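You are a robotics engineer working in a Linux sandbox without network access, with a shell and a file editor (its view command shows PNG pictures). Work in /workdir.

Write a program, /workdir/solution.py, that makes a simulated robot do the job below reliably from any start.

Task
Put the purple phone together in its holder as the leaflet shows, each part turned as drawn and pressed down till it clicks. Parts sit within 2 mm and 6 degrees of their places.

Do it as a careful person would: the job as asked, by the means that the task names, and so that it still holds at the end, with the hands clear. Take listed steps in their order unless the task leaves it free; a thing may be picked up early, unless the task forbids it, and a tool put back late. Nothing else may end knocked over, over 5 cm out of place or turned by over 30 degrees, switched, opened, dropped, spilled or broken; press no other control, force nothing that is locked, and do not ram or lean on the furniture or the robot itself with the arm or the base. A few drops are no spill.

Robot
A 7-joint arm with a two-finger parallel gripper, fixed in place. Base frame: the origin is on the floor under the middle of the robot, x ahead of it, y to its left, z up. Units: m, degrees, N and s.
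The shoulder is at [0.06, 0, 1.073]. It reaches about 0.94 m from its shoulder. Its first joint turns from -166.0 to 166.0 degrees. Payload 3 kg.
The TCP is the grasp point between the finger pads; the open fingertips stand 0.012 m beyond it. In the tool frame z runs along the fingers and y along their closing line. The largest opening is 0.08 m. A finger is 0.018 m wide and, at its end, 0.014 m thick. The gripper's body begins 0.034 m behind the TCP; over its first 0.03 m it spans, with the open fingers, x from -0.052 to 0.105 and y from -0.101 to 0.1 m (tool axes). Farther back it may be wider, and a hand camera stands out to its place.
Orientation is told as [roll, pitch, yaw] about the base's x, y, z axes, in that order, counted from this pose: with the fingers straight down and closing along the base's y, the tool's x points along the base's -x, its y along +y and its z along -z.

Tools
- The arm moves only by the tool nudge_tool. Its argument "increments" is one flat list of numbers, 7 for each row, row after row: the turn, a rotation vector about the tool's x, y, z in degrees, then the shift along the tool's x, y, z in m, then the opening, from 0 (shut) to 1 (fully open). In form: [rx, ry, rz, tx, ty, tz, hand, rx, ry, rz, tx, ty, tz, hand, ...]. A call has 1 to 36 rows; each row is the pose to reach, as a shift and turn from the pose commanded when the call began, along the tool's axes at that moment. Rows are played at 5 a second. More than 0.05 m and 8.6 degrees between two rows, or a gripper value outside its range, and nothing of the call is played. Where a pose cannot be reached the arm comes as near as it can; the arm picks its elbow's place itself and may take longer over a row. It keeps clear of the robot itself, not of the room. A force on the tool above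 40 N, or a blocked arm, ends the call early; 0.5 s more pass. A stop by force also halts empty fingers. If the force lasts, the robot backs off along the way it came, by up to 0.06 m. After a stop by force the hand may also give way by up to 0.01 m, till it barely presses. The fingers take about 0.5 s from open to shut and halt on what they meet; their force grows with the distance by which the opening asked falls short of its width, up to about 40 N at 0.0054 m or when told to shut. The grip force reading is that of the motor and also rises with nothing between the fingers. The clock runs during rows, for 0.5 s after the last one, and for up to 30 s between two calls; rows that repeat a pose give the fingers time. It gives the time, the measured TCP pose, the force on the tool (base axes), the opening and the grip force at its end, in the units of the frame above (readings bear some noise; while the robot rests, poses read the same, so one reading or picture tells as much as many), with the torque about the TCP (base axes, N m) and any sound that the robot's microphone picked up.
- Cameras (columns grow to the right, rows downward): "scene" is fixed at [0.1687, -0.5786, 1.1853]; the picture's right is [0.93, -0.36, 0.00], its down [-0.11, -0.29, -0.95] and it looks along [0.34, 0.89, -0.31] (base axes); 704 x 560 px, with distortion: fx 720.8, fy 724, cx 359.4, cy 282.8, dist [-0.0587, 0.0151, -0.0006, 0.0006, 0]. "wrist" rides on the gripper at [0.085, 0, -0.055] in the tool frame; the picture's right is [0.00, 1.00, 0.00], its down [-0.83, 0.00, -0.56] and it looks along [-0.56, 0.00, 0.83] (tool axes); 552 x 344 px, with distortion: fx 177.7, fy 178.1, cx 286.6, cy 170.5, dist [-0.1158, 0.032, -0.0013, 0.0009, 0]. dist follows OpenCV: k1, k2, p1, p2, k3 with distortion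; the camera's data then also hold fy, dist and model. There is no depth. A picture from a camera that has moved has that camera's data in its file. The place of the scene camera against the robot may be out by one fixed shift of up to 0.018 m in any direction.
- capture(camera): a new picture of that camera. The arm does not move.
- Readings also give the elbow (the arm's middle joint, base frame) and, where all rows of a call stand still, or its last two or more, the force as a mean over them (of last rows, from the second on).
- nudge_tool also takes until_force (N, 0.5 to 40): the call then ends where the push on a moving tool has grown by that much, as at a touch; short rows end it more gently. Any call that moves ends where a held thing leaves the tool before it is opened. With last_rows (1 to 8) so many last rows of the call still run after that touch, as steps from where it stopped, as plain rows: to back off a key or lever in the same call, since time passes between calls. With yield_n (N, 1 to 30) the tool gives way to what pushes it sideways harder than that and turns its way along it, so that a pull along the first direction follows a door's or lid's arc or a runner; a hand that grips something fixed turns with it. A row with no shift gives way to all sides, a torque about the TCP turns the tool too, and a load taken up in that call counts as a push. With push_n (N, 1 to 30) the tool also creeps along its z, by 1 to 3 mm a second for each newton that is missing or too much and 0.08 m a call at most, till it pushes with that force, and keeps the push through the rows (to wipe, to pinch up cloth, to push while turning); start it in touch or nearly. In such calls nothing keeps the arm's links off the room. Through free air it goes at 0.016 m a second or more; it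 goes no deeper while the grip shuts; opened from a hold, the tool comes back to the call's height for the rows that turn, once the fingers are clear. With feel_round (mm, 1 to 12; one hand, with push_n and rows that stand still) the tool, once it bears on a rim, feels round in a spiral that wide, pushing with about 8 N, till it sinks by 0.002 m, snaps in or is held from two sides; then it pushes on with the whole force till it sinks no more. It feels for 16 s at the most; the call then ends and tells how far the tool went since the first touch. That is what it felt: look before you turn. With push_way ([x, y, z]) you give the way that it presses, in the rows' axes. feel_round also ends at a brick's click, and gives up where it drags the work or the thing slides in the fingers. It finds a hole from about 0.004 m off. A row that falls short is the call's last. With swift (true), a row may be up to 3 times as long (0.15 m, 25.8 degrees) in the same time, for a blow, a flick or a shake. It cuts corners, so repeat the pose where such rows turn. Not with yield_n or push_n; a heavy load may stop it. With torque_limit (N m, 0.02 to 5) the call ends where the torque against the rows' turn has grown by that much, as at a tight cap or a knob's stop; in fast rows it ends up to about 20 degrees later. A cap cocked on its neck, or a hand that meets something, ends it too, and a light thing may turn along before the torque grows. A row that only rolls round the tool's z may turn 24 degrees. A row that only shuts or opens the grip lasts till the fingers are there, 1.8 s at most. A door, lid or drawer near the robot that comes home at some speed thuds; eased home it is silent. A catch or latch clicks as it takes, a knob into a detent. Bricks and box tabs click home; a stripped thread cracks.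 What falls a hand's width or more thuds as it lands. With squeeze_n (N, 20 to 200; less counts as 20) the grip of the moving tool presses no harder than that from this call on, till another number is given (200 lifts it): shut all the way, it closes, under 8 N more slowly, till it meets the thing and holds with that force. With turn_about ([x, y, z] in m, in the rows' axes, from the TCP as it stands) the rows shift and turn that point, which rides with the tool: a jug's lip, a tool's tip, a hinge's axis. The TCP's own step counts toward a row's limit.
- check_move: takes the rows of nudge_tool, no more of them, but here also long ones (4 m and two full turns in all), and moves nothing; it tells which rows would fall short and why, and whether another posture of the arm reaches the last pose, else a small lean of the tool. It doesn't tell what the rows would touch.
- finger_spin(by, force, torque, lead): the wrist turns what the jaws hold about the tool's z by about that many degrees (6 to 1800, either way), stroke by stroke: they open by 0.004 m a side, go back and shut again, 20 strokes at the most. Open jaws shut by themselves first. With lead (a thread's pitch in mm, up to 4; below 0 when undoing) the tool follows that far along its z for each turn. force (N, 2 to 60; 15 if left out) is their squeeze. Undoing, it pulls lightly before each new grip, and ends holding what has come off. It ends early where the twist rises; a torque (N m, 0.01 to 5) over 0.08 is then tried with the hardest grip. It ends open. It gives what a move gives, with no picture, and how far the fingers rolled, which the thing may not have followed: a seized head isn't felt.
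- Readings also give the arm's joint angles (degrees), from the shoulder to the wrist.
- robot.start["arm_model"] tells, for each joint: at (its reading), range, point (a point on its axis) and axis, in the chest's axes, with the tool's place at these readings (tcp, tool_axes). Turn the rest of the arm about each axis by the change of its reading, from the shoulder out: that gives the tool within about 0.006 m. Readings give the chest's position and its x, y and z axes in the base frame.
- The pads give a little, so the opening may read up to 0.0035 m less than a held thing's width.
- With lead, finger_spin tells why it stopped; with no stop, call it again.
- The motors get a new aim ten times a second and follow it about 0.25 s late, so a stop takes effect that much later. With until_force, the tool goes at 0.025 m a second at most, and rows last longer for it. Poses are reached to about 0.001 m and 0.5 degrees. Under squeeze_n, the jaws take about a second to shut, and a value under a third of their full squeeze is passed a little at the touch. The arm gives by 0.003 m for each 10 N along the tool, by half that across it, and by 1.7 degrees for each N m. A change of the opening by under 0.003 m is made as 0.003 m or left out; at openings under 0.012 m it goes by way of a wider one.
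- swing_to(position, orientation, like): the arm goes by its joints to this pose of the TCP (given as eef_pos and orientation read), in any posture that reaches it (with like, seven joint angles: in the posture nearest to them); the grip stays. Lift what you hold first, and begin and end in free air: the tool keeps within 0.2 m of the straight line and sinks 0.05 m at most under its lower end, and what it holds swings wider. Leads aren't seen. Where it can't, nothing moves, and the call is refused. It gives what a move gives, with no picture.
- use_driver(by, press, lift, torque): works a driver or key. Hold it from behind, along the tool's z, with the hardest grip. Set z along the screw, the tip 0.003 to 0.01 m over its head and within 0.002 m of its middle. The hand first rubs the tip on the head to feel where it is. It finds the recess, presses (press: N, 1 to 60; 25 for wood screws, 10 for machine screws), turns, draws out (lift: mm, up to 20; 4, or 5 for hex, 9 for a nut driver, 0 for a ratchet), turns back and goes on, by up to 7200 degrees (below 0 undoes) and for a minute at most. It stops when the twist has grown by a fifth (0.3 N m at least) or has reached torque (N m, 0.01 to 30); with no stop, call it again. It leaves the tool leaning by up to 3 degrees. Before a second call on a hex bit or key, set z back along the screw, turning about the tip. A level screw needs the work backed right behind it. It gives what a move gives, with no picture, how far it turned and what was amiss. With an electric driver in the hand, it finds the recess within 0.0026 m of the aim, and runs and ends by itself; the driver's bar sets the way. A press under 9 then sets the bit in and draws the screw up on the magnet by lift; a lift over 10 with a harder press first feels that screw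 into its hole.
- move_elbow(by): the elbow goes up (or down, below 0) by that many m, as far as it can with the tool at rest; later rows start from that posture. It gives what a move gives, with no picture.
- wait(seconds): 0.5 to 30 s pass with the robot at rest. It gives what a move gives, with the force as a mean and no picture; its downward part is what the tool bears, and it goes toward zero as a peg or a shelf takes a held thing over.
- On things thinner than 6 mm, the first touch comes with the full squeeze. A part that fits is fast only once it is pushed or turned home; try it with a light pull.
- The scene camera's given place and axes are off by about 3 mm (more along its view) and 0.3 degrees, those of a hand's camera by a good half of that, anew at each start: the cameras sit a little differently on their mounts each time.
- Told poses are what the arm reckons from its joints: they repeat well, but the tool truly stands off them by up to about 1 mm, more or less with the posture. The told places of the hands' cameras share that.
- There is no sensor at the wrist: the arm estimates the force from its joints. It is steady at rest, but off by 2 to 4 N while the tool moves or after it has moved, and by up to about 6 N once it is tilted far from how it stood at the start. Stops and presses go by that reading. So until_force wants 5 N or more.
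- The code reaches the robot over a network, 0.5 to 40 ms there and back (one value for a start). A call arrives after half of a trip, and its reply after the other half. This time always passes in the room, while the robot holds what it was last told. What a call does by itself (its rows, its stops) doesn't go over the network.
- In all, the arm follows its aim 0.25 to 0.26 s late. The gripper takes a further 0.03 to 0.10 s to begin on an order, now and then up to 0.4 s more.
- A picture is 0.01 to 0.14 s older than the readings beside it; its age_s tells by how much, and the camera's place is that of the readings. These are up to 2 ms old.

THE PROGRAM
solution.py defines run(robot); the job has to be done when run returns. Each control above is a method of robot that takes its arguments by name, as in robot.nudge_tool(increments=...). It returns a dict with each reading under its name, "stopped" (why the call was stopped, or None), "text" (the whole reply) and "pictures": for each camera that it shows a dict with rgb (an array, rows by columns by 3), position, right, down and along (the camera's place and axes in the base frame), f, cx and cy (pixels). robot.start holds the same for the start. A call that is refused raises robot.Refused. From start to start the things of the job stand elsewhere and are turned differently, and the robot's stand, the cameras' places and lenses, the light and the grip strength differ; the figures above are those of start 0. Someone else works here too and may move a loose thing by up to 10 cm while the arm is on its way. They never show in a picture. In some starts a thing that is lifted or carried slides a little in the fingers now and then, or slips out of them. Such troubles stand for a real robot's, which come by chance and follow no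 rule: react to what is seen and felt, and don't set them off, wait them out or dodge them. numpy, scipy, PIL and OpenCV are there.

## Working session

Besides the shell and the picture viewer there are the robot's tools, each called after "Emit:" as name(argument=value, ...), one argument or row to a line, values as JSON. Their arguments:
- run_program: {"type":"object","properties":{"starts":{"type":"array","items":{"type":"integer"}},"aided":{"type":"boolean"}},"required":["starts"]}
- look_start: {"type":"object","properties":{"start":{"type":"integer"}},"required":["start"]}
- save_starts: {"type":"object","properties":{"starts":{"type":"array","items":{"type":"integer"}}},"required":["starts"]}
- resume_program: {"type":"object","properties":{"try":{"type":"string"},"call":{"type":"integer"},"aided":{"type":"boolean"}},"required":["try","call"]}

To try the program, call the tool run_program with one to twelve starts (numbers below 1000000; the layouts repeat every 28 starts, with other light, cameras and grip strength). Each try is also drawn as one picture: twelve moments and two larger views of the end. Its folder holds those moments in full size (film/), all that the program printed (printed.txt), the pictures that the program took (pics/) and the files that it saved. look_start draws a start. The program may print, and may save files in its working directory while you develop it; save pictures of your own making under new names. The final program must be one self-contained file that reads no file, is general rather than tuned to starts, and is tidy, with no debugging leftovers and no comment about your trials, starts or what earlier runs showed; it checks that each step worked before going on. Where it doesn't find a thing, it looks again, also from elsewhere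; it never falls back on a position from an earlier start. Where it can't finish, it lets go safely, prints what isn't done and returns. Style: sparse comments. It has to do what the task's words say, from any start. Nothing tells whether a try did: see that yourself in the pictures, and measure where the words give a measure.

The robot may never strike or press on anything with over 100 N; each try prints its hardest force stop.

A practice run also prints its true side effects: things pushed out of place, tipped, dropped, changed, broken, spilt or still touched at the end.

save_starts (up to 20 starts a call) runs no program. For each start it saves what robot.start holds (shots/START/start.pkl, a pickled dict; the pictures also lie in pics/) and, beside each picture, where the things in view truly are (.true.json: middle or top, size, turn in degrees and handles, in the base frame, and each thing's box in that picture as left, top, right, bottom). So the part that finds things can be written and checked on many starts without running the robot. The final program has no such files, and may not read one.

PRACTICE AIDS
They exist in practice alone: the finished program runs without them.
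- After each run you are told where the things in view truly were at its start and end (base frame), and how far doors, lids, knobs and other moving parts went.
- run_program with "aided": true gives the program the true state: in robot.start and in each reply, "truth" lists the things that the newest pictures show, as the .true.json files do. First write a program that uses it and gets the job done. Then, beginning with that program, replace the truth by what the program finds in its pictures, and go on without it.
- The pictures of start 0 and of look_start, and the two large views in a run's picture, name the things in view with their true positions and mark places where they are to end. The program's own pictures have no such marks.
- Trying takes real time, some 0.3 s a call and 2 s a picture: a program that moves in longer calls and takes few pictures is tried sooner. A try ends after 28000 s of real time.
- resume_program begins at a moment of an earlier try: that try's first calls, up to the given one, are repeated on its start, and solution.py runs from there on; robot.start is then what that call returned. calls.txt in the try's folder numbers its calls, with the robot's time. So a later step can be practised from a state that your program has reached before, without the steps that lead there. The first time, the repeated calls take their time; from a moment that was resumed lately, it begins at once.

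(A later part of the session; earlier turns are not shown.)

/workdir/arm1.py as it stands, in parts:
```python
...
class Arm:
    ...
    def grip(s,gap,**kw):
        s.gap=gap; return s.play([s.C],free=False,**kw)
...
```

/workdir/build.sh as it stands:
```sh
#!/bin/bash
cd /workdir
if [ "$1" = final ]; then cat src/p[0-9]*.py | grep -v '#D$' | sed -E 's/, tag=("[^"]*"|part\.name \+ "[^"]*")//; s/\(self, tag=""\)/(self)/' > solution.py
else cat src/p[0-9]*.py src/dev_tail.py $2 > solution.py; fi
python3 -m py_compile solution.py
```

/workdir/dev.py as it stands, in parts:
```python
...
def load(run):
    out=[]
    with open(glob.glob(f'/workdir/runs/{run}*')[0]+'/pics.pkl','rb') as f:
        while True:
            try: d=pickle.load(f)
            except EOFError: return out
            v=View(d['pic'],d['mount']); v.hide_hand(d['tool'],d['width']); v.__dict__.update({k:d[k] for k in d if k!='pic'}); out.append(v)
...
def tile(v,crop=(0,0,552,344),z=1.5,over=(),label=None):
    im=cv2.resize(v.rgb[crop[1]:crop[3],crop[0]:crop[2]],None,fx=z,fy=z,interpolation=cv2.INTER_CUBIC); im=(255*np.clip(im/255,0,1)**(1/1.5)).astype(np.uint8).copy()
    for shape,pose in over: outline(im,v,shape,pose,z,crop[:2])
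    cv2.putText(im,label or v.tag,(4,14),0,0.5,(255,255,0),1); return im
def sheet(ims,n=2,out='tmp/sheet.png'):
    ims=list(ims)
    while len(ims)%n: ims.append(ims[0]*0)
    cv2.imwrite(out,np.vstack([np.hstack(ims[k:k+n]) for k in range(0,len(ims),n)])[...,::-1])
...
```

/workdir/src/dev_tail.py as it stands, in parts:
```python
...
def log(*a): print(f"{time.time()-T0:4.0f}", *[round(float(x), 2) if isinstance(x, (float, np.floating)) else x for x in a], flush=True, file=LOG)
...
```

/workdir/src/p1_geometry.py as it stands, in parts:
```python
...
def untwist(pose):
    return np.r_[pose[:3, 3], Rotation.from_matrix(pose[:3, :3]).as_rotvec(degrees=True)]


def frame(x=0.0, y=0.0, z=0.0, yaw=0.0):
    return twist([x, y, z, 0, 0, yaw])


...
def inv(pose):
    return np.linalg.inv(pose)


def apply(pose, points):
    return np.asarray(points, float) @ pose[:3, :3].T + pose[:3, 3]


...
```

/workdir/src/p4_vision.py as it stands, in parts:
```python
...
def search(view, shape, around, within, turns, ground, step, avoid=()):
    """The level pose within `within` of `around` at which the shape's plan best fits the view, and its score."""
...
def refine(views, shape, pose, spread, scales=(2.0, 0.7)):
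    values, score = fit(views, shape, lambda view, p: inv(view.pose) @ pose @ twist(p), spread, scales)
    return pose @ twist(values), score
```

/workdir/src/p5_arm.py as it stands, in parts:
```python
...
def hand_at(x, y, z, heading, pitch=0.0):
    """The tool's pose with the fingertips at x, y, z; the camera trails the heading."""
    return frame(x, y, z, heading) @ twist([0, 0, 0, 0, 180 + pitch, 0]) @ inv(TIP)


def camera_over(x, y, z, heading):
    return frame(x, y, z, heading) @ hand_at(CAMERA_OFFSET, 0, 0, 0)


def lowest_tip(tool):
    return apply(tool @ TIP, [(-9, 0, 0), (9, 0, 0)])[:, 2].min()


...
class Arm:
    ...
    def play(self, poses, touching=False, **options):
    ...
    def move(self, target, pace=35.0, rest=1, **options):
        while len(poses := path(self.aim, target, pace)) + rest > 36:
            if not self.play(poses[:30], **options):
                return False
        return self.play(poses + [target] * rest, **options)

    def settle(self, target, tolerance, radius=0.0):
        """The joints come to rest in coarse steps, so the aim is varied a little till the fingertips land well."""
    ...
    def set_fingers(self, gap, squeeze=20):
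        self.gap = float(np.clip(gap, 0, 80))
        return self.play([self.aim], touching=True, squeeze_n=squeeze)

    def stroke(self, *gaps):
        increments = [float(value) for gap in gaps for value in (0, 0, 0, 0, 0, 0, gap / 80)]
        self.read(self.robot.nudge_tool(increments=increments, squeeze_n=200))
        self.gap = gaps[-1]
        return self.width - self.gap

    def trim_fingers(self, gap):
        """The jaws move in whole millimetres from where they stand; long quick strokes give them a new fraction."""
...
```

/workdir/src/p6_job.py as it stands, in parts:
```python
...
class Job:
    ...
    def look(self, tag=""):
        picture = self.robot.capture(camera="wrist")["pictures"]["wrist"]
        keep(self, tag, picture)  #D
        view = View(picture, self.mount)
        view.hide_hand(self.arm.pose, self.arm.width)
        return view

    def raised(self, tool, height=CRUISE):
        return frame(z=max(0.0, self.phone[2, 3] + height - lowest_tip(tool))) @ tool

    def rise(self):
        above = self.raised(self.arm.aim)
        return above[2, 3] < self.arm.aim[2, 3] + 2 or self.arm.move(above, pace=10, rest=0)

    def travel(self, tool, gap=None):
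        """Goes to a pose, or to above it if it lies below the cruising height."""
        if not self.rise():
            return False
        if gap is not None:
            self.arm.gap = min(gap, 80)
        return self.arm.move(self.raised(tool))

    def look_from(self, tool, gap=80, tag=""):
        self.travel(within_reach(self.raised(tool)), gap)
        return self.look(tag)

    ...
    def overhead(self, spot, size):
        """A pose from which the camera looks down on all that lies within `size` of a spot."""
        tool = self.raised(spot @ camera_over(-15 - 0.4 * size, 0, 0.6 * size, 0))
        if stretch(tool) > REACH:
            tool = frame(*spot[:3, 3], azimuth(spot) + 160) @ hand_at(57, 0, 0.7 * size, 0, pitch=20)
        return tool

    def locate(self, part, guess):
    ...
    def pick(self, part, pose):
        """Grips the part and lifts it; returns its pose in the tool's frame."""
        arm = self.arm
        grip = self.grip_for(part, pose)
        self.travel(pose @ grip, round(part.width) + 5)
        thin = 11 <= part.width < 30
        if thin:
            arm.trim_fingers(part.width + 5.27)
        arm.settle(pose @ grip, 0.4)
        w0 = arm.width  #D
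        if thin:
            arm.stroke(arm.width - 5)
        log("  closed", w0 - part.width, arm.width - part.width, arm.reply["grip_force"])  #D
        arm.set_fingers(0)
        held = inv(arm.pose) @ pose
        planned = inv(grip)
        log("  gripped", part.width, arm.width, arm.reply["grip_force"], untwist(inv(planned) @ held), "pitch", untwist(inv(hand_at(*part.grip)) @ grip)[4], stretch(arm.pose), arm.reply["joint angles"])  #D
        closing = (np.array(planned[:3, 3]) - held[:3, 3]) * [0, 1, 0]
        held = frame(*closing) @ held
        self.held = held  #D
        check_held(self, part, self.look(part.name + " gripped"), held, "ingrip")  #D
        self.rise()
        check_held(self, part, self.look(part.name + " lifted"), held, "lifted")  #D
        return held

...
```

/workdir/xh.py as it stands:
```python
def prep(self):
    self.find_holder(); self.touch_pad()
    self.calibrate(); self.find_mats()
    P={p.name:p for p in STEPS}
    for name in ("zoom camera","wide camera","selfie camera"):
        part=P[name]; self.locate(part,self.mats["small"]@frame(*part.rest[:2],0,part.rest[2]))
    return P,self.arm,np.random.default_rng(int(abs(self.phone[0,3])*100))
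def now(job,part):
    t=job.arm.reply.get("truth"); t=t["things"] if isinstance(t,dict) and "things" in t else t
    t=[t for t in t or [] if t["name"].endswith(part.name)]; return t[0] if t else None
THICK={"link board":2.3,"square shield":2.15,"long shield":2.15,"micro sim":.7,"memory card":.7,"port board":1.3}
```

```bash
cd /workdir; for s in 2 10 11; do echo == $s; grep -E "TRIAL|SPK|NOTRUTH|ONEDGE|TROUBLE" runs/033_start$s/log.txt | cut -c6-150 | sed 's/TRIAL //' | awk '{k=$1; if(c[k]++<12 || k=="SPK")print}' | head -70; done
```

```text
== 2
memory_card 1.5 0 tip -14.1 dw -11.0 -> -11.0 tilt 0 0 0 up 0
memory_card 1.5 1 tip -14.2 dw -11.0 -> -11.0 tilt 0 0 0 up 0
memory_card 20 0 tip -14.3 dw 0.9 -> -10.1 tilt 0 0 0 up 0
memory_card 8 0 tip -14.3 dw -11.0 -> -11.0 tilt 0 0 0 up -740
memory_card 8 1 tip -14.3 dw -11.0 -> -11.0 tilt 0 0 0 up 0
memory_card 20 1 tip -14.4 dw -10.3 -> -10.3 tilt 0 0 0 up 0
memory_card 1.5 0 tip -14.6 dw -11.0 -> -11.0 tilt 0 0 0 up 0
memory_card 1.5 1 tip -13.2 dw -11.0 -> -11.0 tilt 0 0 0 up 0
memory_card 20 0 tip -14.4 dw 5.7 -> -11.0 tilt 0 0 0 up 0
memory_card 8 0 tip -14.6 dw 3.6 -> -11.0 tilt 0 0 0 up 0
memory_card 8 1 tip -14.3 dw -11.0 -> -11.0 tilt 0 0 0 up 0
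memory_card 20 1 tip -14.5 dw -1.1 -> -11.0 tilt 0 0 0 up 0
micro_sim 8 0 tip -14.2 dw -12.0 -> -12.0 tilt 0 0 0 up 0
micro_sim 20 1 tip -14.1 dw -12.0 -> -12.0 tilt 0 92 90 up 6
micro_sim 1.5 0 tip -14.4 dw -12.0 -> -12.0 tilt 0 0 0 up 0
micro_sim 8 1 tip -14.2 dw -1.1 -> -11.8 tilt 0 0 95 up -634
micro_sim 1.5 1 tip -12.1 dw -12.0 -> -12.0 tilt 0 0 0 up 0
micro_sim 20 0 tip -14.4 dw -4.3 -> -12.0 tilt 0 0 0 up 0
micro_sim 8 0 tip -14.3 dw -4.2 -> -12.0 tilt 0 0 0 up 0
micro_sim 20 1 tip -14.3 dw -12.0 -> -12.0 tilt 0 0 0 up 0
micro_sim 1.5 0 tip -13.2 dw -12.0 -> -12.0 tilt 0 0 0 up 0
micro_sim 8 1 tip -14.5 dw -12.0 -> -12.0 tilt 0 0 0 up 0
micro_sim 1.5 1 tip -14.2 dw -12.0 -> -12.0 tilt 0 0 0 up 0
micro_sim 20 0 tip -14.0 dw 1.3 -> -12.0 tilt 0 0 0 up 0
NOTRUTH charging coil
link_board 20 0 tip -14.2 dw 1.9 -> -0.9 tilt 0 0 0 up 6
link_board 1.5 0 tip -14.3 dw -0.8 -> -0.8 tilt 0 0 0 up 7
link_board 1.5 1 tip -14.2 dw -0.9 -> -0.9 tilt 0 0 0 up 6
link_board 20 1 tip -14.3 dw -0.9 -> -0.9 tilt 0 0 0 up 6
link_board 8 0 tip -14.3 dw -0.8 -> -0.9 tilt 0 0 0 up 7
link_board 8 1 tip -14.2 dw -0.9 -> -0.9 tilt 0 0 0 up 7
link_board 20 0 tip -14.4 dw -0.9 -> -0.9 tilt 0 0 0 up 5
link_board 1.5 0 tip -14.3 dw -0.9 -> -0.9 tilt 0 0 0 up 6
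link_board 1.5 1 tip -14.3 dw -0.9 -> -0.9 tilt 0 0 0 up 6
link_board 20 1 tip -14.3 dw 3.0 -> -0.9 tilt 0 0 0 up 6
link_board 8 0 tip -14.4 dw -0.9 -> -0.9 tilt 0 0 0 up 6
link_board 8 1 tip -14.3 dw -0.9 -> -0.9 tilt 0 0 0 up 6
square_shield 8 0 tip -14.4 dw -0.9 -> -0.9 tilt 0 0 0 up 6
square_shield 20 1 tip -14.3 dw -0.9 -> -0.9 tilt 0 0 0 up 6
square_shield 8 1 tip -14.2 dw -0.9 -> -0.9 tilt 0 0 0 up 7
square_shield 20 0 tip -14.3 dw 4.8 -> -0.9 tilt 0 0 0 up 6
square_shield 1.5 1 tip -14.5 dw -19.0 -> -19.0 tilt 0 0 0 up 0
square_shield 1.5 0 tip -12.2 dw -19.0 -> -19.0 tilt 0 0 0 up 0
square_shield 8 0 tip -12.6 dw -19.0 -> -19.0 tilt 0 0 0 up 0
square_shield 20 1 tip -12.7 dw -19.0 -> -19.0 tilt 0 0 0 up 0
square_shield 8 1 tip -12.4 dw -16.9 -> -19.0 tilt 0 0 0 up 0
square_shield 20 0 tip -12.9 dw -5.0 -> -13.8 tilt 0 12 33 up 5
square_shield 1.5 1 tip -12.3 dw -19.0 -> -19.0 tilt 0 0 0 up 0
square_shield 1.5 0 tip -12.2 dw -19.0 -> -19.0 tilt 0 0 0 up 0
port_board 20 0 tip -14.2 dw -0.7 -> -0.7 tilt 0 0 0 up 7
port_board 8 1 tip -14.3 dw -0.8 -> -0.8 tilt 0 0 0 up 7
port_board 1.5 1 tip -13.7 dw -0.7 -> -2.8 tilt 0 0 3 up 5
port_board 20 1 tip -14.1 dw -0.7 -> -0.7 tilt 0 0 0 up 7
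port_board 8 0 tip -14.2 dw 6.9 -> -14.7 tilt 0 0 12 up 3
port_board 1.5 0 tip -4.3 dw -25.5 -> -25.5 tilt 12 9 9 up -1
port_board 20 0 tip -11.4 dw -2.7 -> -2.8 tilt 9 11 10 up 4
port_board 8 1 tip -11.3 dw -2.7 -> -2.7 tilt 9 9 9 up 4
port_board 1.5 1 tip -11.2 dw -2.8 -> -2.8 tilt 9 9 9 up 3
port_board 20 1 tip -11.7 dw -2.8 -> -2.8 tilt 8 11 10 up 4
port_board 8 0 tip -11.3 dw -2.9 -> -2.9 tilt 8 10 10 up 4
port_board 1.5 0 tip -11.2 dw -2.9 -> -2.9 tilt 8 7 7 up 3
SPK 60 8.3 180 9.20/-2 8.20/-2 8.20/-2 8.10/0 6.80/3* 6.70/3 6.60/15 [-0.31  0.84]
SPK 60 8.3 180 8.98/0 7.68/-1 7.18/0 7.10/5 7.00/9 7.00/12 6.98/2 [0.12 1.54]
SPK 58 15 180 9.58/-1 8.38/1 7.28/0 7.07/8 6.87/7 6.78/9 6.78/11 6.68/5 6.68/18 [0.2 1.1]
SPK 66 8.3 90 8.62/0 8.72/0 7.92/1 6.92/2 6.92/6 6.68/10 6.80/4 6.78/5 6.80/12 6.70/18 [1.61 0.58]
== 10
memory_card 20 1 tip -11.3 dw -1.0 -> -1.0 tilt 16 15 16 up 3
memory_card 1.5 1 tip -11.3 dw -1.0 -> -11.0 tilt 15 14 16 up 0
memory_card 8 0 tip -11.2 dw -11.0 -> -11.0 tilt 15 0 0 up -2
memory_card 1.5 0 tip -10.2 dw -11.0 -> -11.0 tilt 0 0 0 up 0
memory_card 20 0 tip -10.5 dw -10.2 -> -11.0 tilt 0 0 0 up 0
memory_card 8 1 tip -10.2 dw -10.6 -> -11.0 tilt 0 0 0 up 0
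memory_card 20 1 tip -10.4 dw -11.0 -> -11.0 tilt 0 0 0 up 0
memory_card 1.5 1 tip -10.1 dw -11.0 -> -11.0 tilt 0 0 0 up 0
memory_card 8 0 tip -10.2 dw 0.0 -> -11.0 tilt 0 0 0 up 0
memory_card 1.5 0 tip -10.2 dw -11.0 -> -11.0 tilt 0 0 0 up 0
memory_card 20 0 tip -8.9 dw 1.6 -> -11.0 tilt 0 0 0 up 0
memory_card 8 1 tip -10.2 dw -11.0 -> -11.0 tilt 0 0 0 up 0
ONEDGE micro sim
NOTRUTH charging coil
link_board 8 1 tip -3.2 dw -15.0 -> -15.0 tilt 0 1 1 up -9
link_board 1.5 0 tip -3.0 dw 2.8 -> -15.0 tilt 0 0 1 up -1
link_board 20 0 tip -3.4 dw -15.0 -> -15.0 tilt 0 1 1 up -1
link_board 8 0 tip -2.3 dw -15.0 -> -15.0 tilt 0 0 1 up -1
link_board 1.5 1 tip -3.1 dw -15.0 -> -15.0 tilt 0 0 1 up -1
link_board 20 1 tip -2.9 dw -15.0 -> -15.0 tilt 0 1 1 up -1
link_board 8 1 tip -3.0 dw -14.8 -> -14.8 tilt 0 1 1 up -1
link_board 1.5 0 tip -2.9 dw -15.0 -> -15.0 tilt 0 1 1 up -1
link_board 20 0 tip -3.3 dw -15.0 -> -15.0 tilt 0 1 1 up -1
link_board 8 0 tip -3.1 dw -14.6 -> -14.8 tilt 0 1 1 up -1
link_board 1.5 1 tip -2.3 dw -14.8 -> -14.8 tilt 0 0 1 up -1
link_board 20 1 tip -3.2 dw -15.0 -> -15.0 tilt 0 1 1 up -1
ONEDGE square shield
port_board 1.5 1 tip -11.2 dw -25.5 -> -25.5 tilt 0 0 0 up 0
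port_board 20 0 tip -14.1 dw -0.7 -> -0.9 tilt 0 0 0 up 6
port_board 1.5 0 tip -14.3 dw -0.9 -> -0.9 tilt 0 0 0 up 7
port_board 8 0 tip -14.0 dw 3.3 -> -0.9 tilt 0 0 0 up 6
port_board 8 1 tip -14.2 dw -0.9 -> -0.9 tilt 0 0 0 up 7
port_board 20 1 tip -14.2 dw -0.9 -> -0.9 tilt 0 0 0 up 6
port_board 1.5 1 tip -14.0 dw -0.9 -> -0.9 tilt 0 0 0 up 6
port_board 20 0 tip -11.3 dw -17.5 -> -17.5 tilt 0 0 1 up 3
port_board 1.5 0 tip -14.0 dw -0.9 -> -0.9 tilt 0 0 0 up 7
port_board 8 0 tip -14.3 dw -0.1 -> -0.9 tilt 0 0 0 up 6
port_board 8 1 tip -11.3 dw -17.5 -> -17.5 tilt 0 0 1 up 3
port_board 20 1 tip -14.1 dw 0.5 -> -0.9 tilt 0 0 0 up 7
SPK 60 8.3 180 16.68/-12 [-1.51 -1.56]
SPK 60 8.3 180 16.82/-13 [-0.31 -1.17]
SPK 58 15 180 10.27/3 10.27/2 10.15/4 9.95/5 9.97/15 [-0.24 -0.36]
SPK 66 8.3 90 9.77/5 9.67/3 9.25/3 8.97/3 8.67/11 8.57/3 8.37/11 8.55/7 8.35/9 8.57/21 [ 0.3 -0.4]
== 11
memory_card 8 0 tip -11.0 dw -1.0 -> -1.0 tilt 0 1 1 up 4
memory_card 20 1 tip -10.9 dw -3.2 -> -3.2 tilt 0 107 105 up 7
memory_card 1.5 0 tip -10.9 dw -1.0 -> -1.0 tilt 180 180 180 up 3
memory_card 20 0 tip -11.0 dw 2.8 -> -1.0 tilt 180 180 175 up 3
memory_card 8 1 tip -10.8 dw -1.0 -> -1.0 tilt 180 176 176 up 4
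memory_card 1.5 1 tip -10.9 dw -1.0 -> -1.0 tilt 180 180 180 up 4
memory_card 8 0 tip -10.8 dw -1.0 -> -1.0 tilt 180 180 180 up 3
memory_card 20 1 tip -10.9 dw -1.0 -> -1.0 tilt 180 176 176 up 4
memory_card 1.5 0 tip -10.7 dw -1.0 -> -1.0 tilt 180 178 178 up 4
memory_card 20 0 tip -11.0 dw -1.0 -> -1.0 tilt 180 178 178 up 3
memory_card 8 1 tip -11.0 dw -1.0 -> -1.0 tilt 180 180 180 up 4
memory_card 1.5 1 tip -10.9 dw -1.8 -> -2.1 tilt 180 175 175 up 7
ONEDGE micro sim
NOTRUTH charging coil
ONEDGE link board
ONEDGE square shield
port_board 8 1 tip -13.8 dw -0.9 -> -0.9 tilt 0 0 0 up 6
port_board 8 0 tip -13.8 dw -0.9 -> -0.9 tilt 0 0 0 up 6
port_board 1.5 1 tip -13.7 dw -0.9 -> -0.9 tilt 0 0 0 up 6
port_board 1.5 0 tip -13.9 dw -0.9 -> -0.9 tilt 0 0 0 up 6
port_board 20 0 tip -13.9 dw -0.1 -> -0.7 tilt 0 0 0 up 6
port_board 20 1 tip -13.9 dw -0.7 -> -0.7 tilt 0 0 0 up 6
port_board 8 1 tip -13.8 dw -0.9 -> -0.9 tilt 0 0 0 up 7
port_board 8 0 tip -13.7 dw -0.1 -> -0.9 tilt 0 0 0 up 6
port_board 1.5 1 tip -14.0 dw -0.9 -> -0.9 tilt 0 0 0 up 6
port_board 1.5 0 tip -13.8 dw -0.9 -> -0.9 tilt 0 0 0 up 6
port_board 20 0 tip -13.8 dw -0.1 -> -0.7 tilt 0 0 0 up 6
port_board 20 1 tip -13.8 dw -0.7 -> -0.9 tilt 0 0 0 up 6
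SPK 58 15 180 9.32/2 9.22/4 9.20/5 9.10/7 9.10/7 9.00/9 8.98/10 8.87/12 8.87/12 8.87/14 [-0.05 -0.43]
SPK 60 8.3 180 8.92/1 8.90/3 8.80/4 8.80/4 8.80/7 8.70/9 8.68/10 8.68/10 8.67/12 8.57/14 8.57/16 [ 0.16 -0.63]
SPK 58 15 180 9.22/-0 9.10/1 9.00/4 9.00/4 8.98/5 8.88/7 8.77/9 8.77/9 8.77/11 8.67/13 8.65/14 [ 0.25 -1.13]
SPK 66 8.3 90 14.62/12 14.62/14 [-0.33  0.14]
```

View /workdir/runs/033_start11/film.png

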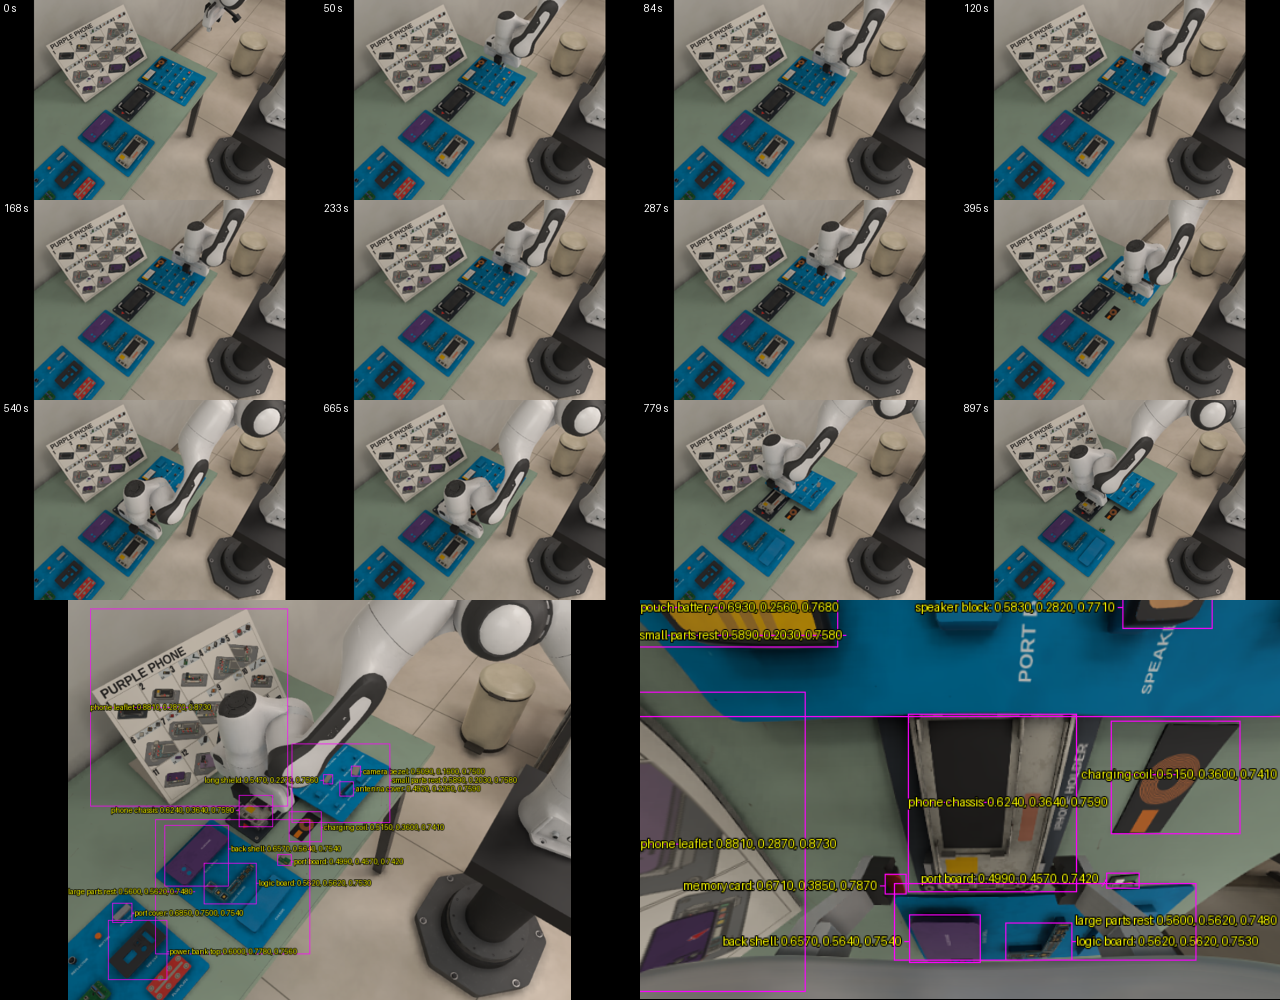

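```bash
cd /workdir; python3 - <<'E'
from dev import *
ims=[]
for r in ('033_start11','033_start10','033_start2'):
    V=[v for v in load(r) if v.tag=='flat']
    ims+= [tile(v,(206,120,366,260),2.5,label=r) for v in V[:2]]
sheet(ims,3)
E
grep -B3 -A3 -m4 "passed its limit" runs/033_start2/log.txt | cut -c1-140 | head -24
```

```text
  57    >> stopped in row 1: the held thing left the tool; the commanded pose is now the measured one None [] [26.0, 36.3, 29.5, 129.2, -44.
  58 TRIAL memory_card 1.5 0 tip -14.1 dw -11.0 -> -11.0 tilt 0 0 0 up 0
  64 TRIAL memory_card 1.5 1 tip -14.2 dw -11.0 -> -11.0 tilt 0 0 0 up 0
  69    >> stopped in row 1: the force on the tool passed its limit at 40 N (the readings are from after the stop); the commanded pose is no
  69 TRIAL memory_card 20 0 tip -14.3 dw 0.9 -> -10.1 tilt 0 0 0 up 0
  72    >> None thud [] [30.2, 33.3, 25.3, 133.3, -41.2, 20.8, -24.4]
  73 TRIAL memory_card 8 0 tip -14.3 dw -11.0 -> -11.0 tilt 0 0 0 up -740
  80    >> stopped in row 1: the force on the tool passed its limit at 40 N (the readings are from after the stop); the commanded pose is no
  80 TRIAL memory_card 8 1 tip -14.3 dw -11.0 -> -11.0 tilt 0 0 0 up 0
  86    >> stopped in row 1: the force on the tool passed its limit at 40 N (the readings are from after the stop); the commanded pose is no
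  87 TRIAL memory_card 20 1 tip -14.4 dw -10.3 -> -10.3 tilt 0 0 0 up 0
  90 TRIAL memory_card 1.5 0 tip -14.6 dw -11.0 -> -11.0 tilt 0 0 0 up 0
  95 TRIAL memory_card 1.5 1 tip -13.2 dw -11.0 -> -11.0 tilt 0 0 0 up 0
  99    >> stopped in row 1: the force on the tool passed its limit at 40 N (the readings are from after the stop); the commanded pose is no
 100 TRIAL memory_card 20 0 tip -14.4 dw 5.7 -> -11.0 tilt 0 0 0 up 0
 102    >> stopped in row 1: the force on the tool passed its limit at 41 N (the readings are from after the stop); the commanded pose is no
 103 TRIAL memory_card 8 0 tip -14.6 dw 3.6 -> -11.0 tilt 0 0 0 up 0
```

View /workdir/tmp/sheet.png

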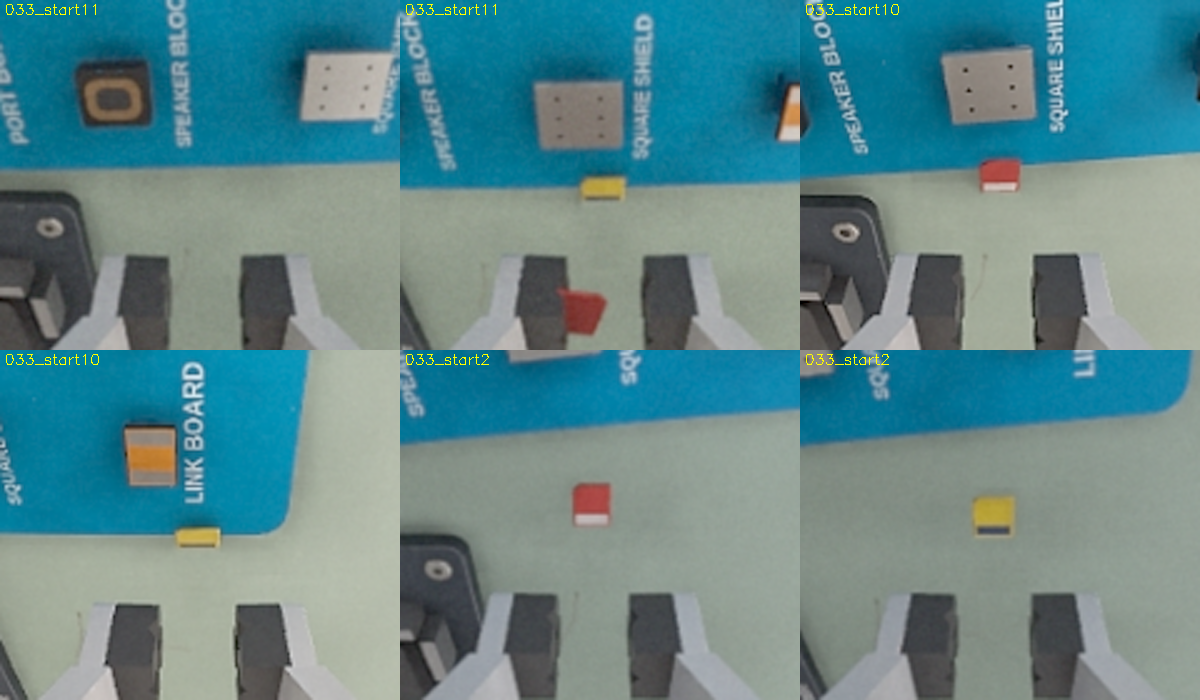

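```bash
cd /workdir
cat > x16.py <<'E'
def touch_down(self,tool,F):
    arm=self.arm
    arm.move(frame(z=2.0)@tool,pace=10,rest=3); slack=arm.force[2]
    for k in range(12):
        arm.play([frame(z=-0.7)@arm.aim]*2,touching=True)
        if arm.force[2]-slack>F: break
    return lowest_tip(arm.pose),arm.force[2]-slack
def flat(self,P,arm,rng):
    M=self.mats["small"]; onmat=int(round(self.phone[1,3]/50))%2
    jobs=[("memory card",M@frame(54,-30,-8) if onmat else self.phone@frame(40,-100,-13.8)),("micro sim",M@frame(0,-30,-8) if not onmat else self.phone@frame(40,-100,-13.8)),("charging coil",self.phone@frame(-50,-110,-13.8))]
    for name,to in jobs:
        part=P[name]; w=part.width; gz=to[2,3]-self.phone[2,3]; ground="mat" if gz>-12.5 else "table"
        pose=self.locate(part,M@frame(*part.rest[:2],0,part.rest[2]))
        held=self.pick(part,pose)
        tool=self.raised(to@inv(held),gz+0.8)
        self.travel(tool); arm.move(tool,pace=10); arm.set_fingers(w+5); self.rise(); pose=to
        modes=[(F,d,s) for F in (2,6) for d,s in ((-.15,3),(-.4,3),(-.4,5),(-.7,3))]; rng.shuffle(modes)
        for F,d,s in modes*2:
            v=self.look_from(pose@hand_at(0,0,0,part.grip[3]),round(w)+5,"flat")
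            pose,sc=search(v,part.shape,pose,10,np.arange(-15,16,3),ground,0.5); pose,sc2=refine([v],part.shape,pose,[2,2,0,0,0,4])
            if sc<0.5: log("GONE",name,sc,now(self,part)); break
            g=pose@hand_at(0,0,0,part.grip[3])
            arm.move(self.raised(g,0),pace=10)
            arm.trim_fingers(w+d+s+2*(s==3)*0)
            if s==3: arm.stroke(arm.width+3)
            arm.settle(frame(z=2)@g,0.3)
            if s==3: arm.stroke(arm.gap-3)
            z,f=touch_down(self,g,F); w0=arm.width
            arm.gap=arm.gap-s; arm.play([arm.aim],touching=True,squeeze_n=200); w1=arm.width; gf=arm.reply["grip_force"]; st=arm.stopped
            arm.move(frame(z=10)@g,pace=5,rest=3); t2=now(self,part)
            v=self.look("up"); _,sup=refine([v],part.shape,frame(z=10)@pose,[1,1,.5,0,0,2])
            log("TRIAL",name.replace(" ","_"),ground,F,d,s,"tip %.1f %.0fN"%(z-to[2,3],f),"dw %.1f %.1f %.1f gf %.1f"%(w0-w,w1-w,arm.width-w,gf),"up",t2 and (round(t2["centre"][2]*1000-to[2,3]),t2["tilt"]),"%.2f"%sup,"STOP"*bool(st))
            arm.move(frame(z=0.8)@g,pace=5,rest=1); arm.set_fingers(w+7,200); self.rise()
            if st and "force" in st: break
        self.rise()
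def exp(self):
    P,arm,rng=prep(self)
    flat(self,P,arm,rng)
Job.run=exp
E
./build.sh dev "xh.py x16.py"
```

```text
(no output)
```

Emit:
run_program(
  starts=[10,11],
  aided=true,
)

```text
start 10: the program ran to its end; ended at 502 s after 444 calls; force stops 1, the hardest at 40 N; side effects: ph memory on the floor; picture: runs/034_start10/film.png
truly, at the start (base frame, m): phone chassis middle [0.477, 0.511, 0.755], turned -93.0 degrees; logic board middle [0.571, 0.507, 0.753], turned -93.0 degrees; port board middle [0.639, 0.173, 0.753], turned -85.0 degrees; selfie camera middle [0.643, 0.119, 0.753], turned -85.0 degrees; ear speaker middle [0.648, 0.065, 0.753], turned -85.0 degrees; headphone module middle [0.653, 0.011, 0.753], turned -85.0 degrees; speaker block middle [0.589, 0.168, 0.754], turned -85.0 degrees; coin motor middle [0.593, 0.114, 0.753], turned -85.0 degrees; wide camera middle [0.598, 0.061, 0.753], turned -85.0 degrees; zoom camera middle [0.603, 0.007, 0.753], turned -85.0 degrees; square shield middle [0.537, 0.164, 0.752], turned -85.0 degrees; long shield middle [0.542, 0.11, 0.752], turned -85.0 degrees; micro sim middle [0.546, 0.056, 0.751], turned -85.0 degrees; memory card middle [0.551, 0.002, 0.751], turned -85.0 degrees; link board middle [0.485, 0.159, 0.752], turned -85.0 degrees; pouch battery middle [0.703, 0.151, 0.753], turned -85.0 degrees
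truly, at the end (base frame, m): phone chassis middle [0.477, 0.511, 0.755], turned -93.0 degrees; logic board middle [0.571, 0.507, 0.753], turned -93.0 degrees; port board middle [0.639, 0.173, 0.754], turned -85.0 degrees; selfie camera middle [0.644, 0.119, 0.754], turned -85.0 degrees; ear speaker middle [0.648, 0.065, 0.754], turned -85.0 degrees; headphone module middle [0.653, 0.011, 0.754], turned -85.0 degrees; speaker block middle [0.589, 0.168, 0.754], turned -85.0 degrees; coin motor middle [0.594, 0.114, 0.754], turned -85.0 degrees; wide camera middle [0.599, 0.061, 0.754], turned -85.0 degrees; zoom camera middle [0.603, 0.007, 0.754], turned -85.0 degrees; square shield middle [0.537, 0.164, 0.753], turned -85.0 degrees; long shield middle [0.542, 0.11, 0.753], turned -85.0 degrees; link board middle [0.485, 0.159, 0.753], turned -85.0 degrees; pouch battery middle [0.703, 0.151, 0.753], turned -85.0 degrees; charging coil middle [0.517, 0.356, 0.741], turned -89.0 degrees; antenna cover middle [0.49, 0.105, 0.755], turned 5.0 degrees

start 11: the program ran to its end; ended at 336 s after 277 calls; force stops 1, the hardest at 40 N; side effects: ph sim on the floor; picture: runs/034_start11/film.png
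truly, at the start (base frame, m): phone chassis middle [0.468, 0.56, 0.755], turned -89.0 degrees; logic board middle [0.562, 0.562, 0.753], turned -89.0 degrees; port board middle [0.605, 0.218, 0.753], turned -88.0 degrees; selfie camera middle [0.606, 0.164, 0.753], turned -88.0 degrees; ear speaker middle [0.607, 0.11, 0.753], turned -88.0 degrees; headphone module middle [0.609, 0.056, 0.753], turned -88.0 degrees; speaker block middle [0.555, 0.216, 0.754], turned -88.0 degrees; coin motor middle [0.556, 0.162, 0.753], turned -88.0 degrees; wide camera middle [0.557, 0.108, 0.753], turned -88.0 degrees; zoom camera middle [0.559, 0.054, 0.753], turned -88.0 degrees; square shield middle [0.503, 0.215, 0.752], turned -88.0 degrees; long shield middle [0.504, 0.161, 0.752], turned -88.0 degrees; micro sim middle [0.506, 0.107, 0.751], turned -88.0 degrees; memory card middle [0.507, 0.053, 0.751], turned -88.0 degrees; link board middle [0.451, 0.214, 0.752], turned -88.0 degrees; pouch battery middle [0.667, 0.192, 0.753], turned -88.0 degrees
truly, at the end (base frame, m): phone chassis middle [0.468, 0.56, 0.755], turned -89.0 degrees; logic board middle [0.562, 0.562, 0.753], turned -89.0 degrees; headphone module middle [0.61, 0.056, 0.753], turned -89.0 degrees; zoom camera middle [0.56, 0.054, 0.753], turned -88.0 degrees; charging coil middle [0.515, 0.409, 0.741], turned -90.0 degrees; back shell middle [0.657, 0.564, 0.754], turned -89.0 degrees; large parts rest middle [0.56, 0.562, 0.748], turned -89.0 degrees; small parts rest middle [0.561, 0.135, 0.748], turned -88.0 degrees; plus plate middle [0.515, 0.778, 0.752], turned -90.0 degrees; phone leaflet middle [0.881, 0.287, 0.873], turned -97.0 degrees; power bank top middle [0.6, 0.778, 0.756],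 turned -90.0 degrees; port cover middle [0.685, 0.75, 0.754], turned 0.0 degrees; power bank parts rest middle [0.6, 0.84, 0.748], turned -90.0 degrees; button cap middle [0.685, 0.81, 0.754], turned -90.0 degrees
```

```bash
cd /workdir; for s in 10 11; do echo == $s; grep -E "TRIAL|GONE|>>" runs/034_start$s/log.txt | cut -c6-130 | sed 's/TRIAL //' ; done
```

```text
== 10
memory_card table 2 -0.4 3 tip -0.2 2N dw 2.6 -0.2 -0.6 gf 1.2 up (0, 0) 0.56 
   >> None thud [] [8.3, 34.0, 18.8, 126.1, -26.7, 23.7, -41.4]
memory_card table 6 -0.4 3 tip -0.3 7N dw 2.4 -0.2 -0.6 gf 2.2 up (-740, 180) 0.09 
GONE memory card 0.4 {'name': 'memory card', 'centre': [0.553, 0.23, 0.0], 'size': [0.015, 0.011, 0.001], 'yaw': 116.0, 'tilt
micro_sim mat 2 -0.7 3 tip -0.5 3N dw 2.4 -0.6 -0.8 gf 0.3 up (-3, 0) 0.01 
GONE micro sim 0.12 {'name': 'micro sim', 'centre': [0.572, 0.086, 0.74], 'size': [0.015, 0.012, 0.001], 'yaw': -85.0, 'tilt'
   >> stopped in row 1: the held thing left the tool; the commanded pose is now the measured one None [] [17.7, 39.8, 18.9, 1
charging_coil table 2 -0.7 3 tip -0.3 4N dw 2.4 -1.2 -1.2 gf 40.0 up None 0.63 STOP
charging_coil table 6 -0.4 5 tip -0.3 8N dw 4.6 -0.2 -0.2 gf 1.3 up None 0.62 
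charging_coil table 2 -0.4 5 tip -0.3 3N dw 4.6 -0.2 -0.2 gf 1.4 up None 0.62 
charging_coil table 6 -0.7 3 tip -0.3 8N dw 2.4 -1.2 -1.2 gf 38.8 up None 0.62 
charging_coil table 2 -0.15 3 tip -0.3 4N dw 2.8 -0.2 -0.2 gf 1.0 up None 0.60 
charging_coil table 2 -0.4 3 tip -0.2 3N dw 2.8 -0.2 -0.2 gf 0.5 up None 0.62 
   >> stopped in row 1: the force on the tool passed its limit at 40 N (the readings are from after the stop); the commanded 
charging_coil table 6 -0.15 3 tip -0.3 6N dw 2.8 0.0 0.0 gf 0.8 up None 0.57 STOP
== 11
memory_card mat 6 -0.4 5 tip -0.3 8N dw 4.9 -1.0 0.1 gf 15.5 up (-1, 0) 0.50 
   >> stopped in row 1: the held thing left the tool; the commanded pose is now the measured one thud [] [-9.2, 29.0, 14.6, 1
memory_card mat 6 -0.7 3 tip -0.3 7N dw 2.0 -0.5 -0.5 gf 0.5 up (-6, 0) 0.06 STOP
GONE memory card 0.25 {'name': 'memory card', 'centre': [0.533, 0.084, 0.738], 'size': [0.015, 0.011, 0.001], 'yaw': -90.0, '
   >> None thud, thud [] [13.9, 36.6, 18.6, 120.7, -25.3, 26.4, -37.3]
micro_sim table 2 -0.4 3 tip -0.1 2N dw 2.6 -0.1 -0.4 gf 1.1 up (-741, 0) 0.13 
GONE micro sim 0.18 {'name': 'micro sim', 'centre': [0.694, 0.238, 0.0], 'size': [0.015, 0.012, 0.001], 'yaw': -41.0, 'tilt':
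   >> stopped in row 1: the force on the tool passed its limit at 40 N (the readings are from after the stop); the commanded 
charging_coil table 6 -0.4 3 tip -0.1 7N dw 2.8 0.1 -0.2 gf 1.5 up None 0.67 STOP
```

```bash
cd /workdir
cat > x17.py <<'E'
def exp(self):
    P,arm,rng=prep(self); M=self.mats["small"]
    h=180 if int(round(self.phone[1,3]/50))%2 else 150
    names=["link board","square shield","micro sim","memory card","long shield","zoom camera","ear speaker","coin motor","headphone module","speaker block","port board","camera bezel","wide camera","selfie camera","antenna cover"]
    for k,name in enumerate(names):
        part=P[name]; pose=self.locate(part,M@frame(*part.rest[:2],0,part.rest[2]))
        self.grip_for=lambda part,pose: hand_at(0,0,part.grip[2]*(part.grip[2]<0),part.grip[3],-18)
        held=self.pick(part,pose); del self.grip_for
        spot=self.phone@frame(80-40*(k%5),-80-35*(k//5),-13.8); p=[80,90][k%2]
        up=spot@hand_at(0,0,70,h); self.travel(up)
        a=spot@hand_at(0,0,90,h,p); b=spot@hand_at(0,0,52*np.sin(np.radians(p))-46*np.cos(np.radians(p))+8,h,p)
        ok=arm.move(a) and arm.move(b,pace=10); e=untwist(inv(b)@arm.pose); j=arm.reply["joint angles"]
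        w=arm.width; arm.set_fingers(part.width+12); 
        arm.move(a,pace=15); arm.move(up)
        self.look_from(self.overhead(spot@frame(yaw=180),20),30,name+" flipped"); t=now(self,part)
        log("TRIAL",name.replace(" ","_"),h,p,ok,"dw %.1f"%(w-part.width),np.abs(e).max(),j,t and (apply(inv(spot),np.array(t["centre"])*1000).round(),t["tilt"]))
    for x in (-50,50): self.look_from(self.phone@camera_over(x,-170,30,90),80,"all")
Job.run=exp
E
./build.sh dev "xh.py x17.py"
```

```text
(no output)
```

Emit:
run_program(
  starts=[2,11],
  aided=true,
)

```text
start 2: the program ran to its end; ended at 528 s after 418 calls; force stops 0; side effects: none; picture: runs/035_start2/film.png
truly, at the start (base frame, m): phone chassis middle [0.065, 0.657, 0.755], turned -36.0 degrees; logic board middle [0.12, 0.733, 0.753], turned -36.0 degrees; port board middle [0.42, 0.49, 0.753], turned -40.0 degrees; selfie camera middle [0.461, 0.456, 0.753], turned -40.0 degrees; ear speaker middle [0.503, 0.422, 0.753], turned -40.0 degrees; headphone module middle [0.545, 0.387, 0.753], turned -40.0 degrees; speaker block middle [0.388, 0.452, 0.754], turned -40.0 degrees; coin motor middle [0.43, 0.417, 0.753], turned -40.0 degrees; wide camera middle [0.471, 0.383, 0.753], turned -40.0 degrees; zoom camera middle [0.513, 0.349, 0.753], turned -40.0 degrees; square shield middle [0.355, 0.412, 0.752], turned -40.0 degrees; long shield middle [0.397, 0.377, 0.752], turned -40.0 degrees; micro sim middle [0.438, 0.343, 0.751], turned -40.0 degrees; memory card middle [0.48, 0.309, 0.751], turned -40.0 degrees; link board middle [0.322, 0.372, 0.752], turned -40.0 degrees; pouch battery middle [0.48, 0.521, 0.753], turned -40.0 degrees
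truly, at the end (base frame, m): phone chassis middle [0.065, 0.657, 0.755], turned -36.0 degrees; logic board middle [0.12, 0.733, 0.753], turned -36.0 degrees; port board middle [0.214, 0.479, 0.742], turned 117.0 degrees; selfie camera middle [0.284, 0.539, 0.748], turned 36.0 degrees; ear speaker middle [0.243, 0.48, 0.742], turned 126.0 degrees; headphone module middle [0.216, 0.396, 0.742], turned 12.0 degrees; speaker block middle [0.148, 0.596, 0.743], turned -75.0 degrees; coin motor middle [0.224, 0.457, 0.742], turned -75.0 degrees; wide camera middle [0.199, 0.465, 0.742], turned 31.0 degrees; zoom camera middle [0.266, 0.468, 0.742], turned 103.0 degrees; square shield middle [0.262, 0.516, 0.741], turned 103.0 degrees; long shield middle [0.142, 0.504, 0.741], turned 5.0 degrees; micro sim middle [0.239, 0.524, 0.74], turned 110.0 degrees; memory card middle [0.289, 0.526, 0.746], turned 108.0 degrees; link board middle [0.295, 0.471, 0.741], turned 15.0 degrees; pouch battery middle [0.48, 0.522, 0.753], turned -40.0 degrees

start 11: the program ran to its end; ended at 526 s after 424 calls; force stops 1, the hardest at 40 N; side effects: none; picture: runs/035_start11/film.png
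truly, at the start (base frame, m): phone chassis middle [0.468, 0.56, 0.755], turned -89.0 degrees; logic board middle [0.562, 0.562, 0.753], turned -89.0 degrees; port board middle [0.605, 0.218, 0.753], turned -88.0 degrees; selfie camera middle [0.606, 0.164, 0.753], turned -88.0 degrees; ear speaker middle [0.607, 0.11, 0.753], turned -88.0 degrees; headphone module middle [0.609, 0.056, 0.753], turned -88.0 degrees; speaker block middle [0.555, 0.216, 0.754], turned -88.0 degrees; coin motor middle [0.556, 0.162, 0.753], turned -88.0 degrees; wide camera middle [0.557, 0.108, 0.753], turned -88.0 degrees; zoom camera middle [0.559, 0.054, 0.753], turned -88.0 degrees; square shield middle [0.503, 0.215, 0.752], turned -88.0 degrees; long shield middle [0.504, 0.161, 0.752], turned -88.0 degrees; micro sim middle [0.506, 0.107, 0.751], turned -88.0 degrees; memory card middle [0.507, 0.053, 0.751], turned -88.0 degrees; link board middle [0.451, 0.214, 0.752], turned -88.0 degrees; pouch battery middle [0.667, 0.192, 0.753], turned -88.0 degrees
truly, at the end (base frame, m): phone chassis middle [0.468, 0.56, 0.755], turned -89.0 degrees; logic board middle [0.562, 0.562, 0.753], turned -89.0 degrees; port board middle [0.471, 0.293, 0.742], turned 111.0 degrees; selfie camera middle [0.568, 0.464, 0.744], turned -83.0 degrees; ear speaker middle [0.508, 0.328, 0.742], turned -9.0 degrees; headphone module middle [0.509, 0.401, 0.744], turned -2.0 degrees; speaker block middle [0.612, 0.456, 0.754], turned -161.0 degrees; coin motor middle [0.523, 0.341, 0.742], turned -180.0 degrees; wide camera middle [0.471, 0.346, 0.742], turned -146.0 degrees; zoom camera middle [0.509, 0.27, 0.742], turned -87.0 degrees; square shield middle [0.537, 0.373, 0.741], turned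 93.0 degrees; long shield middle [0.465, 0.373, 0.741], turned -120.0 degrees; micro sim middle [0.578, 0.389, 0.746], turned 17.0 degrees; memory card middle [0.498, 0.442, 0.74], turned 164.0 degrees; link board middle [0.544, 0.3, 0.741], turned 155.0 degrees; pouch battery middle [0.668, 0.193, 0.753], turned -89.0 degrees
```

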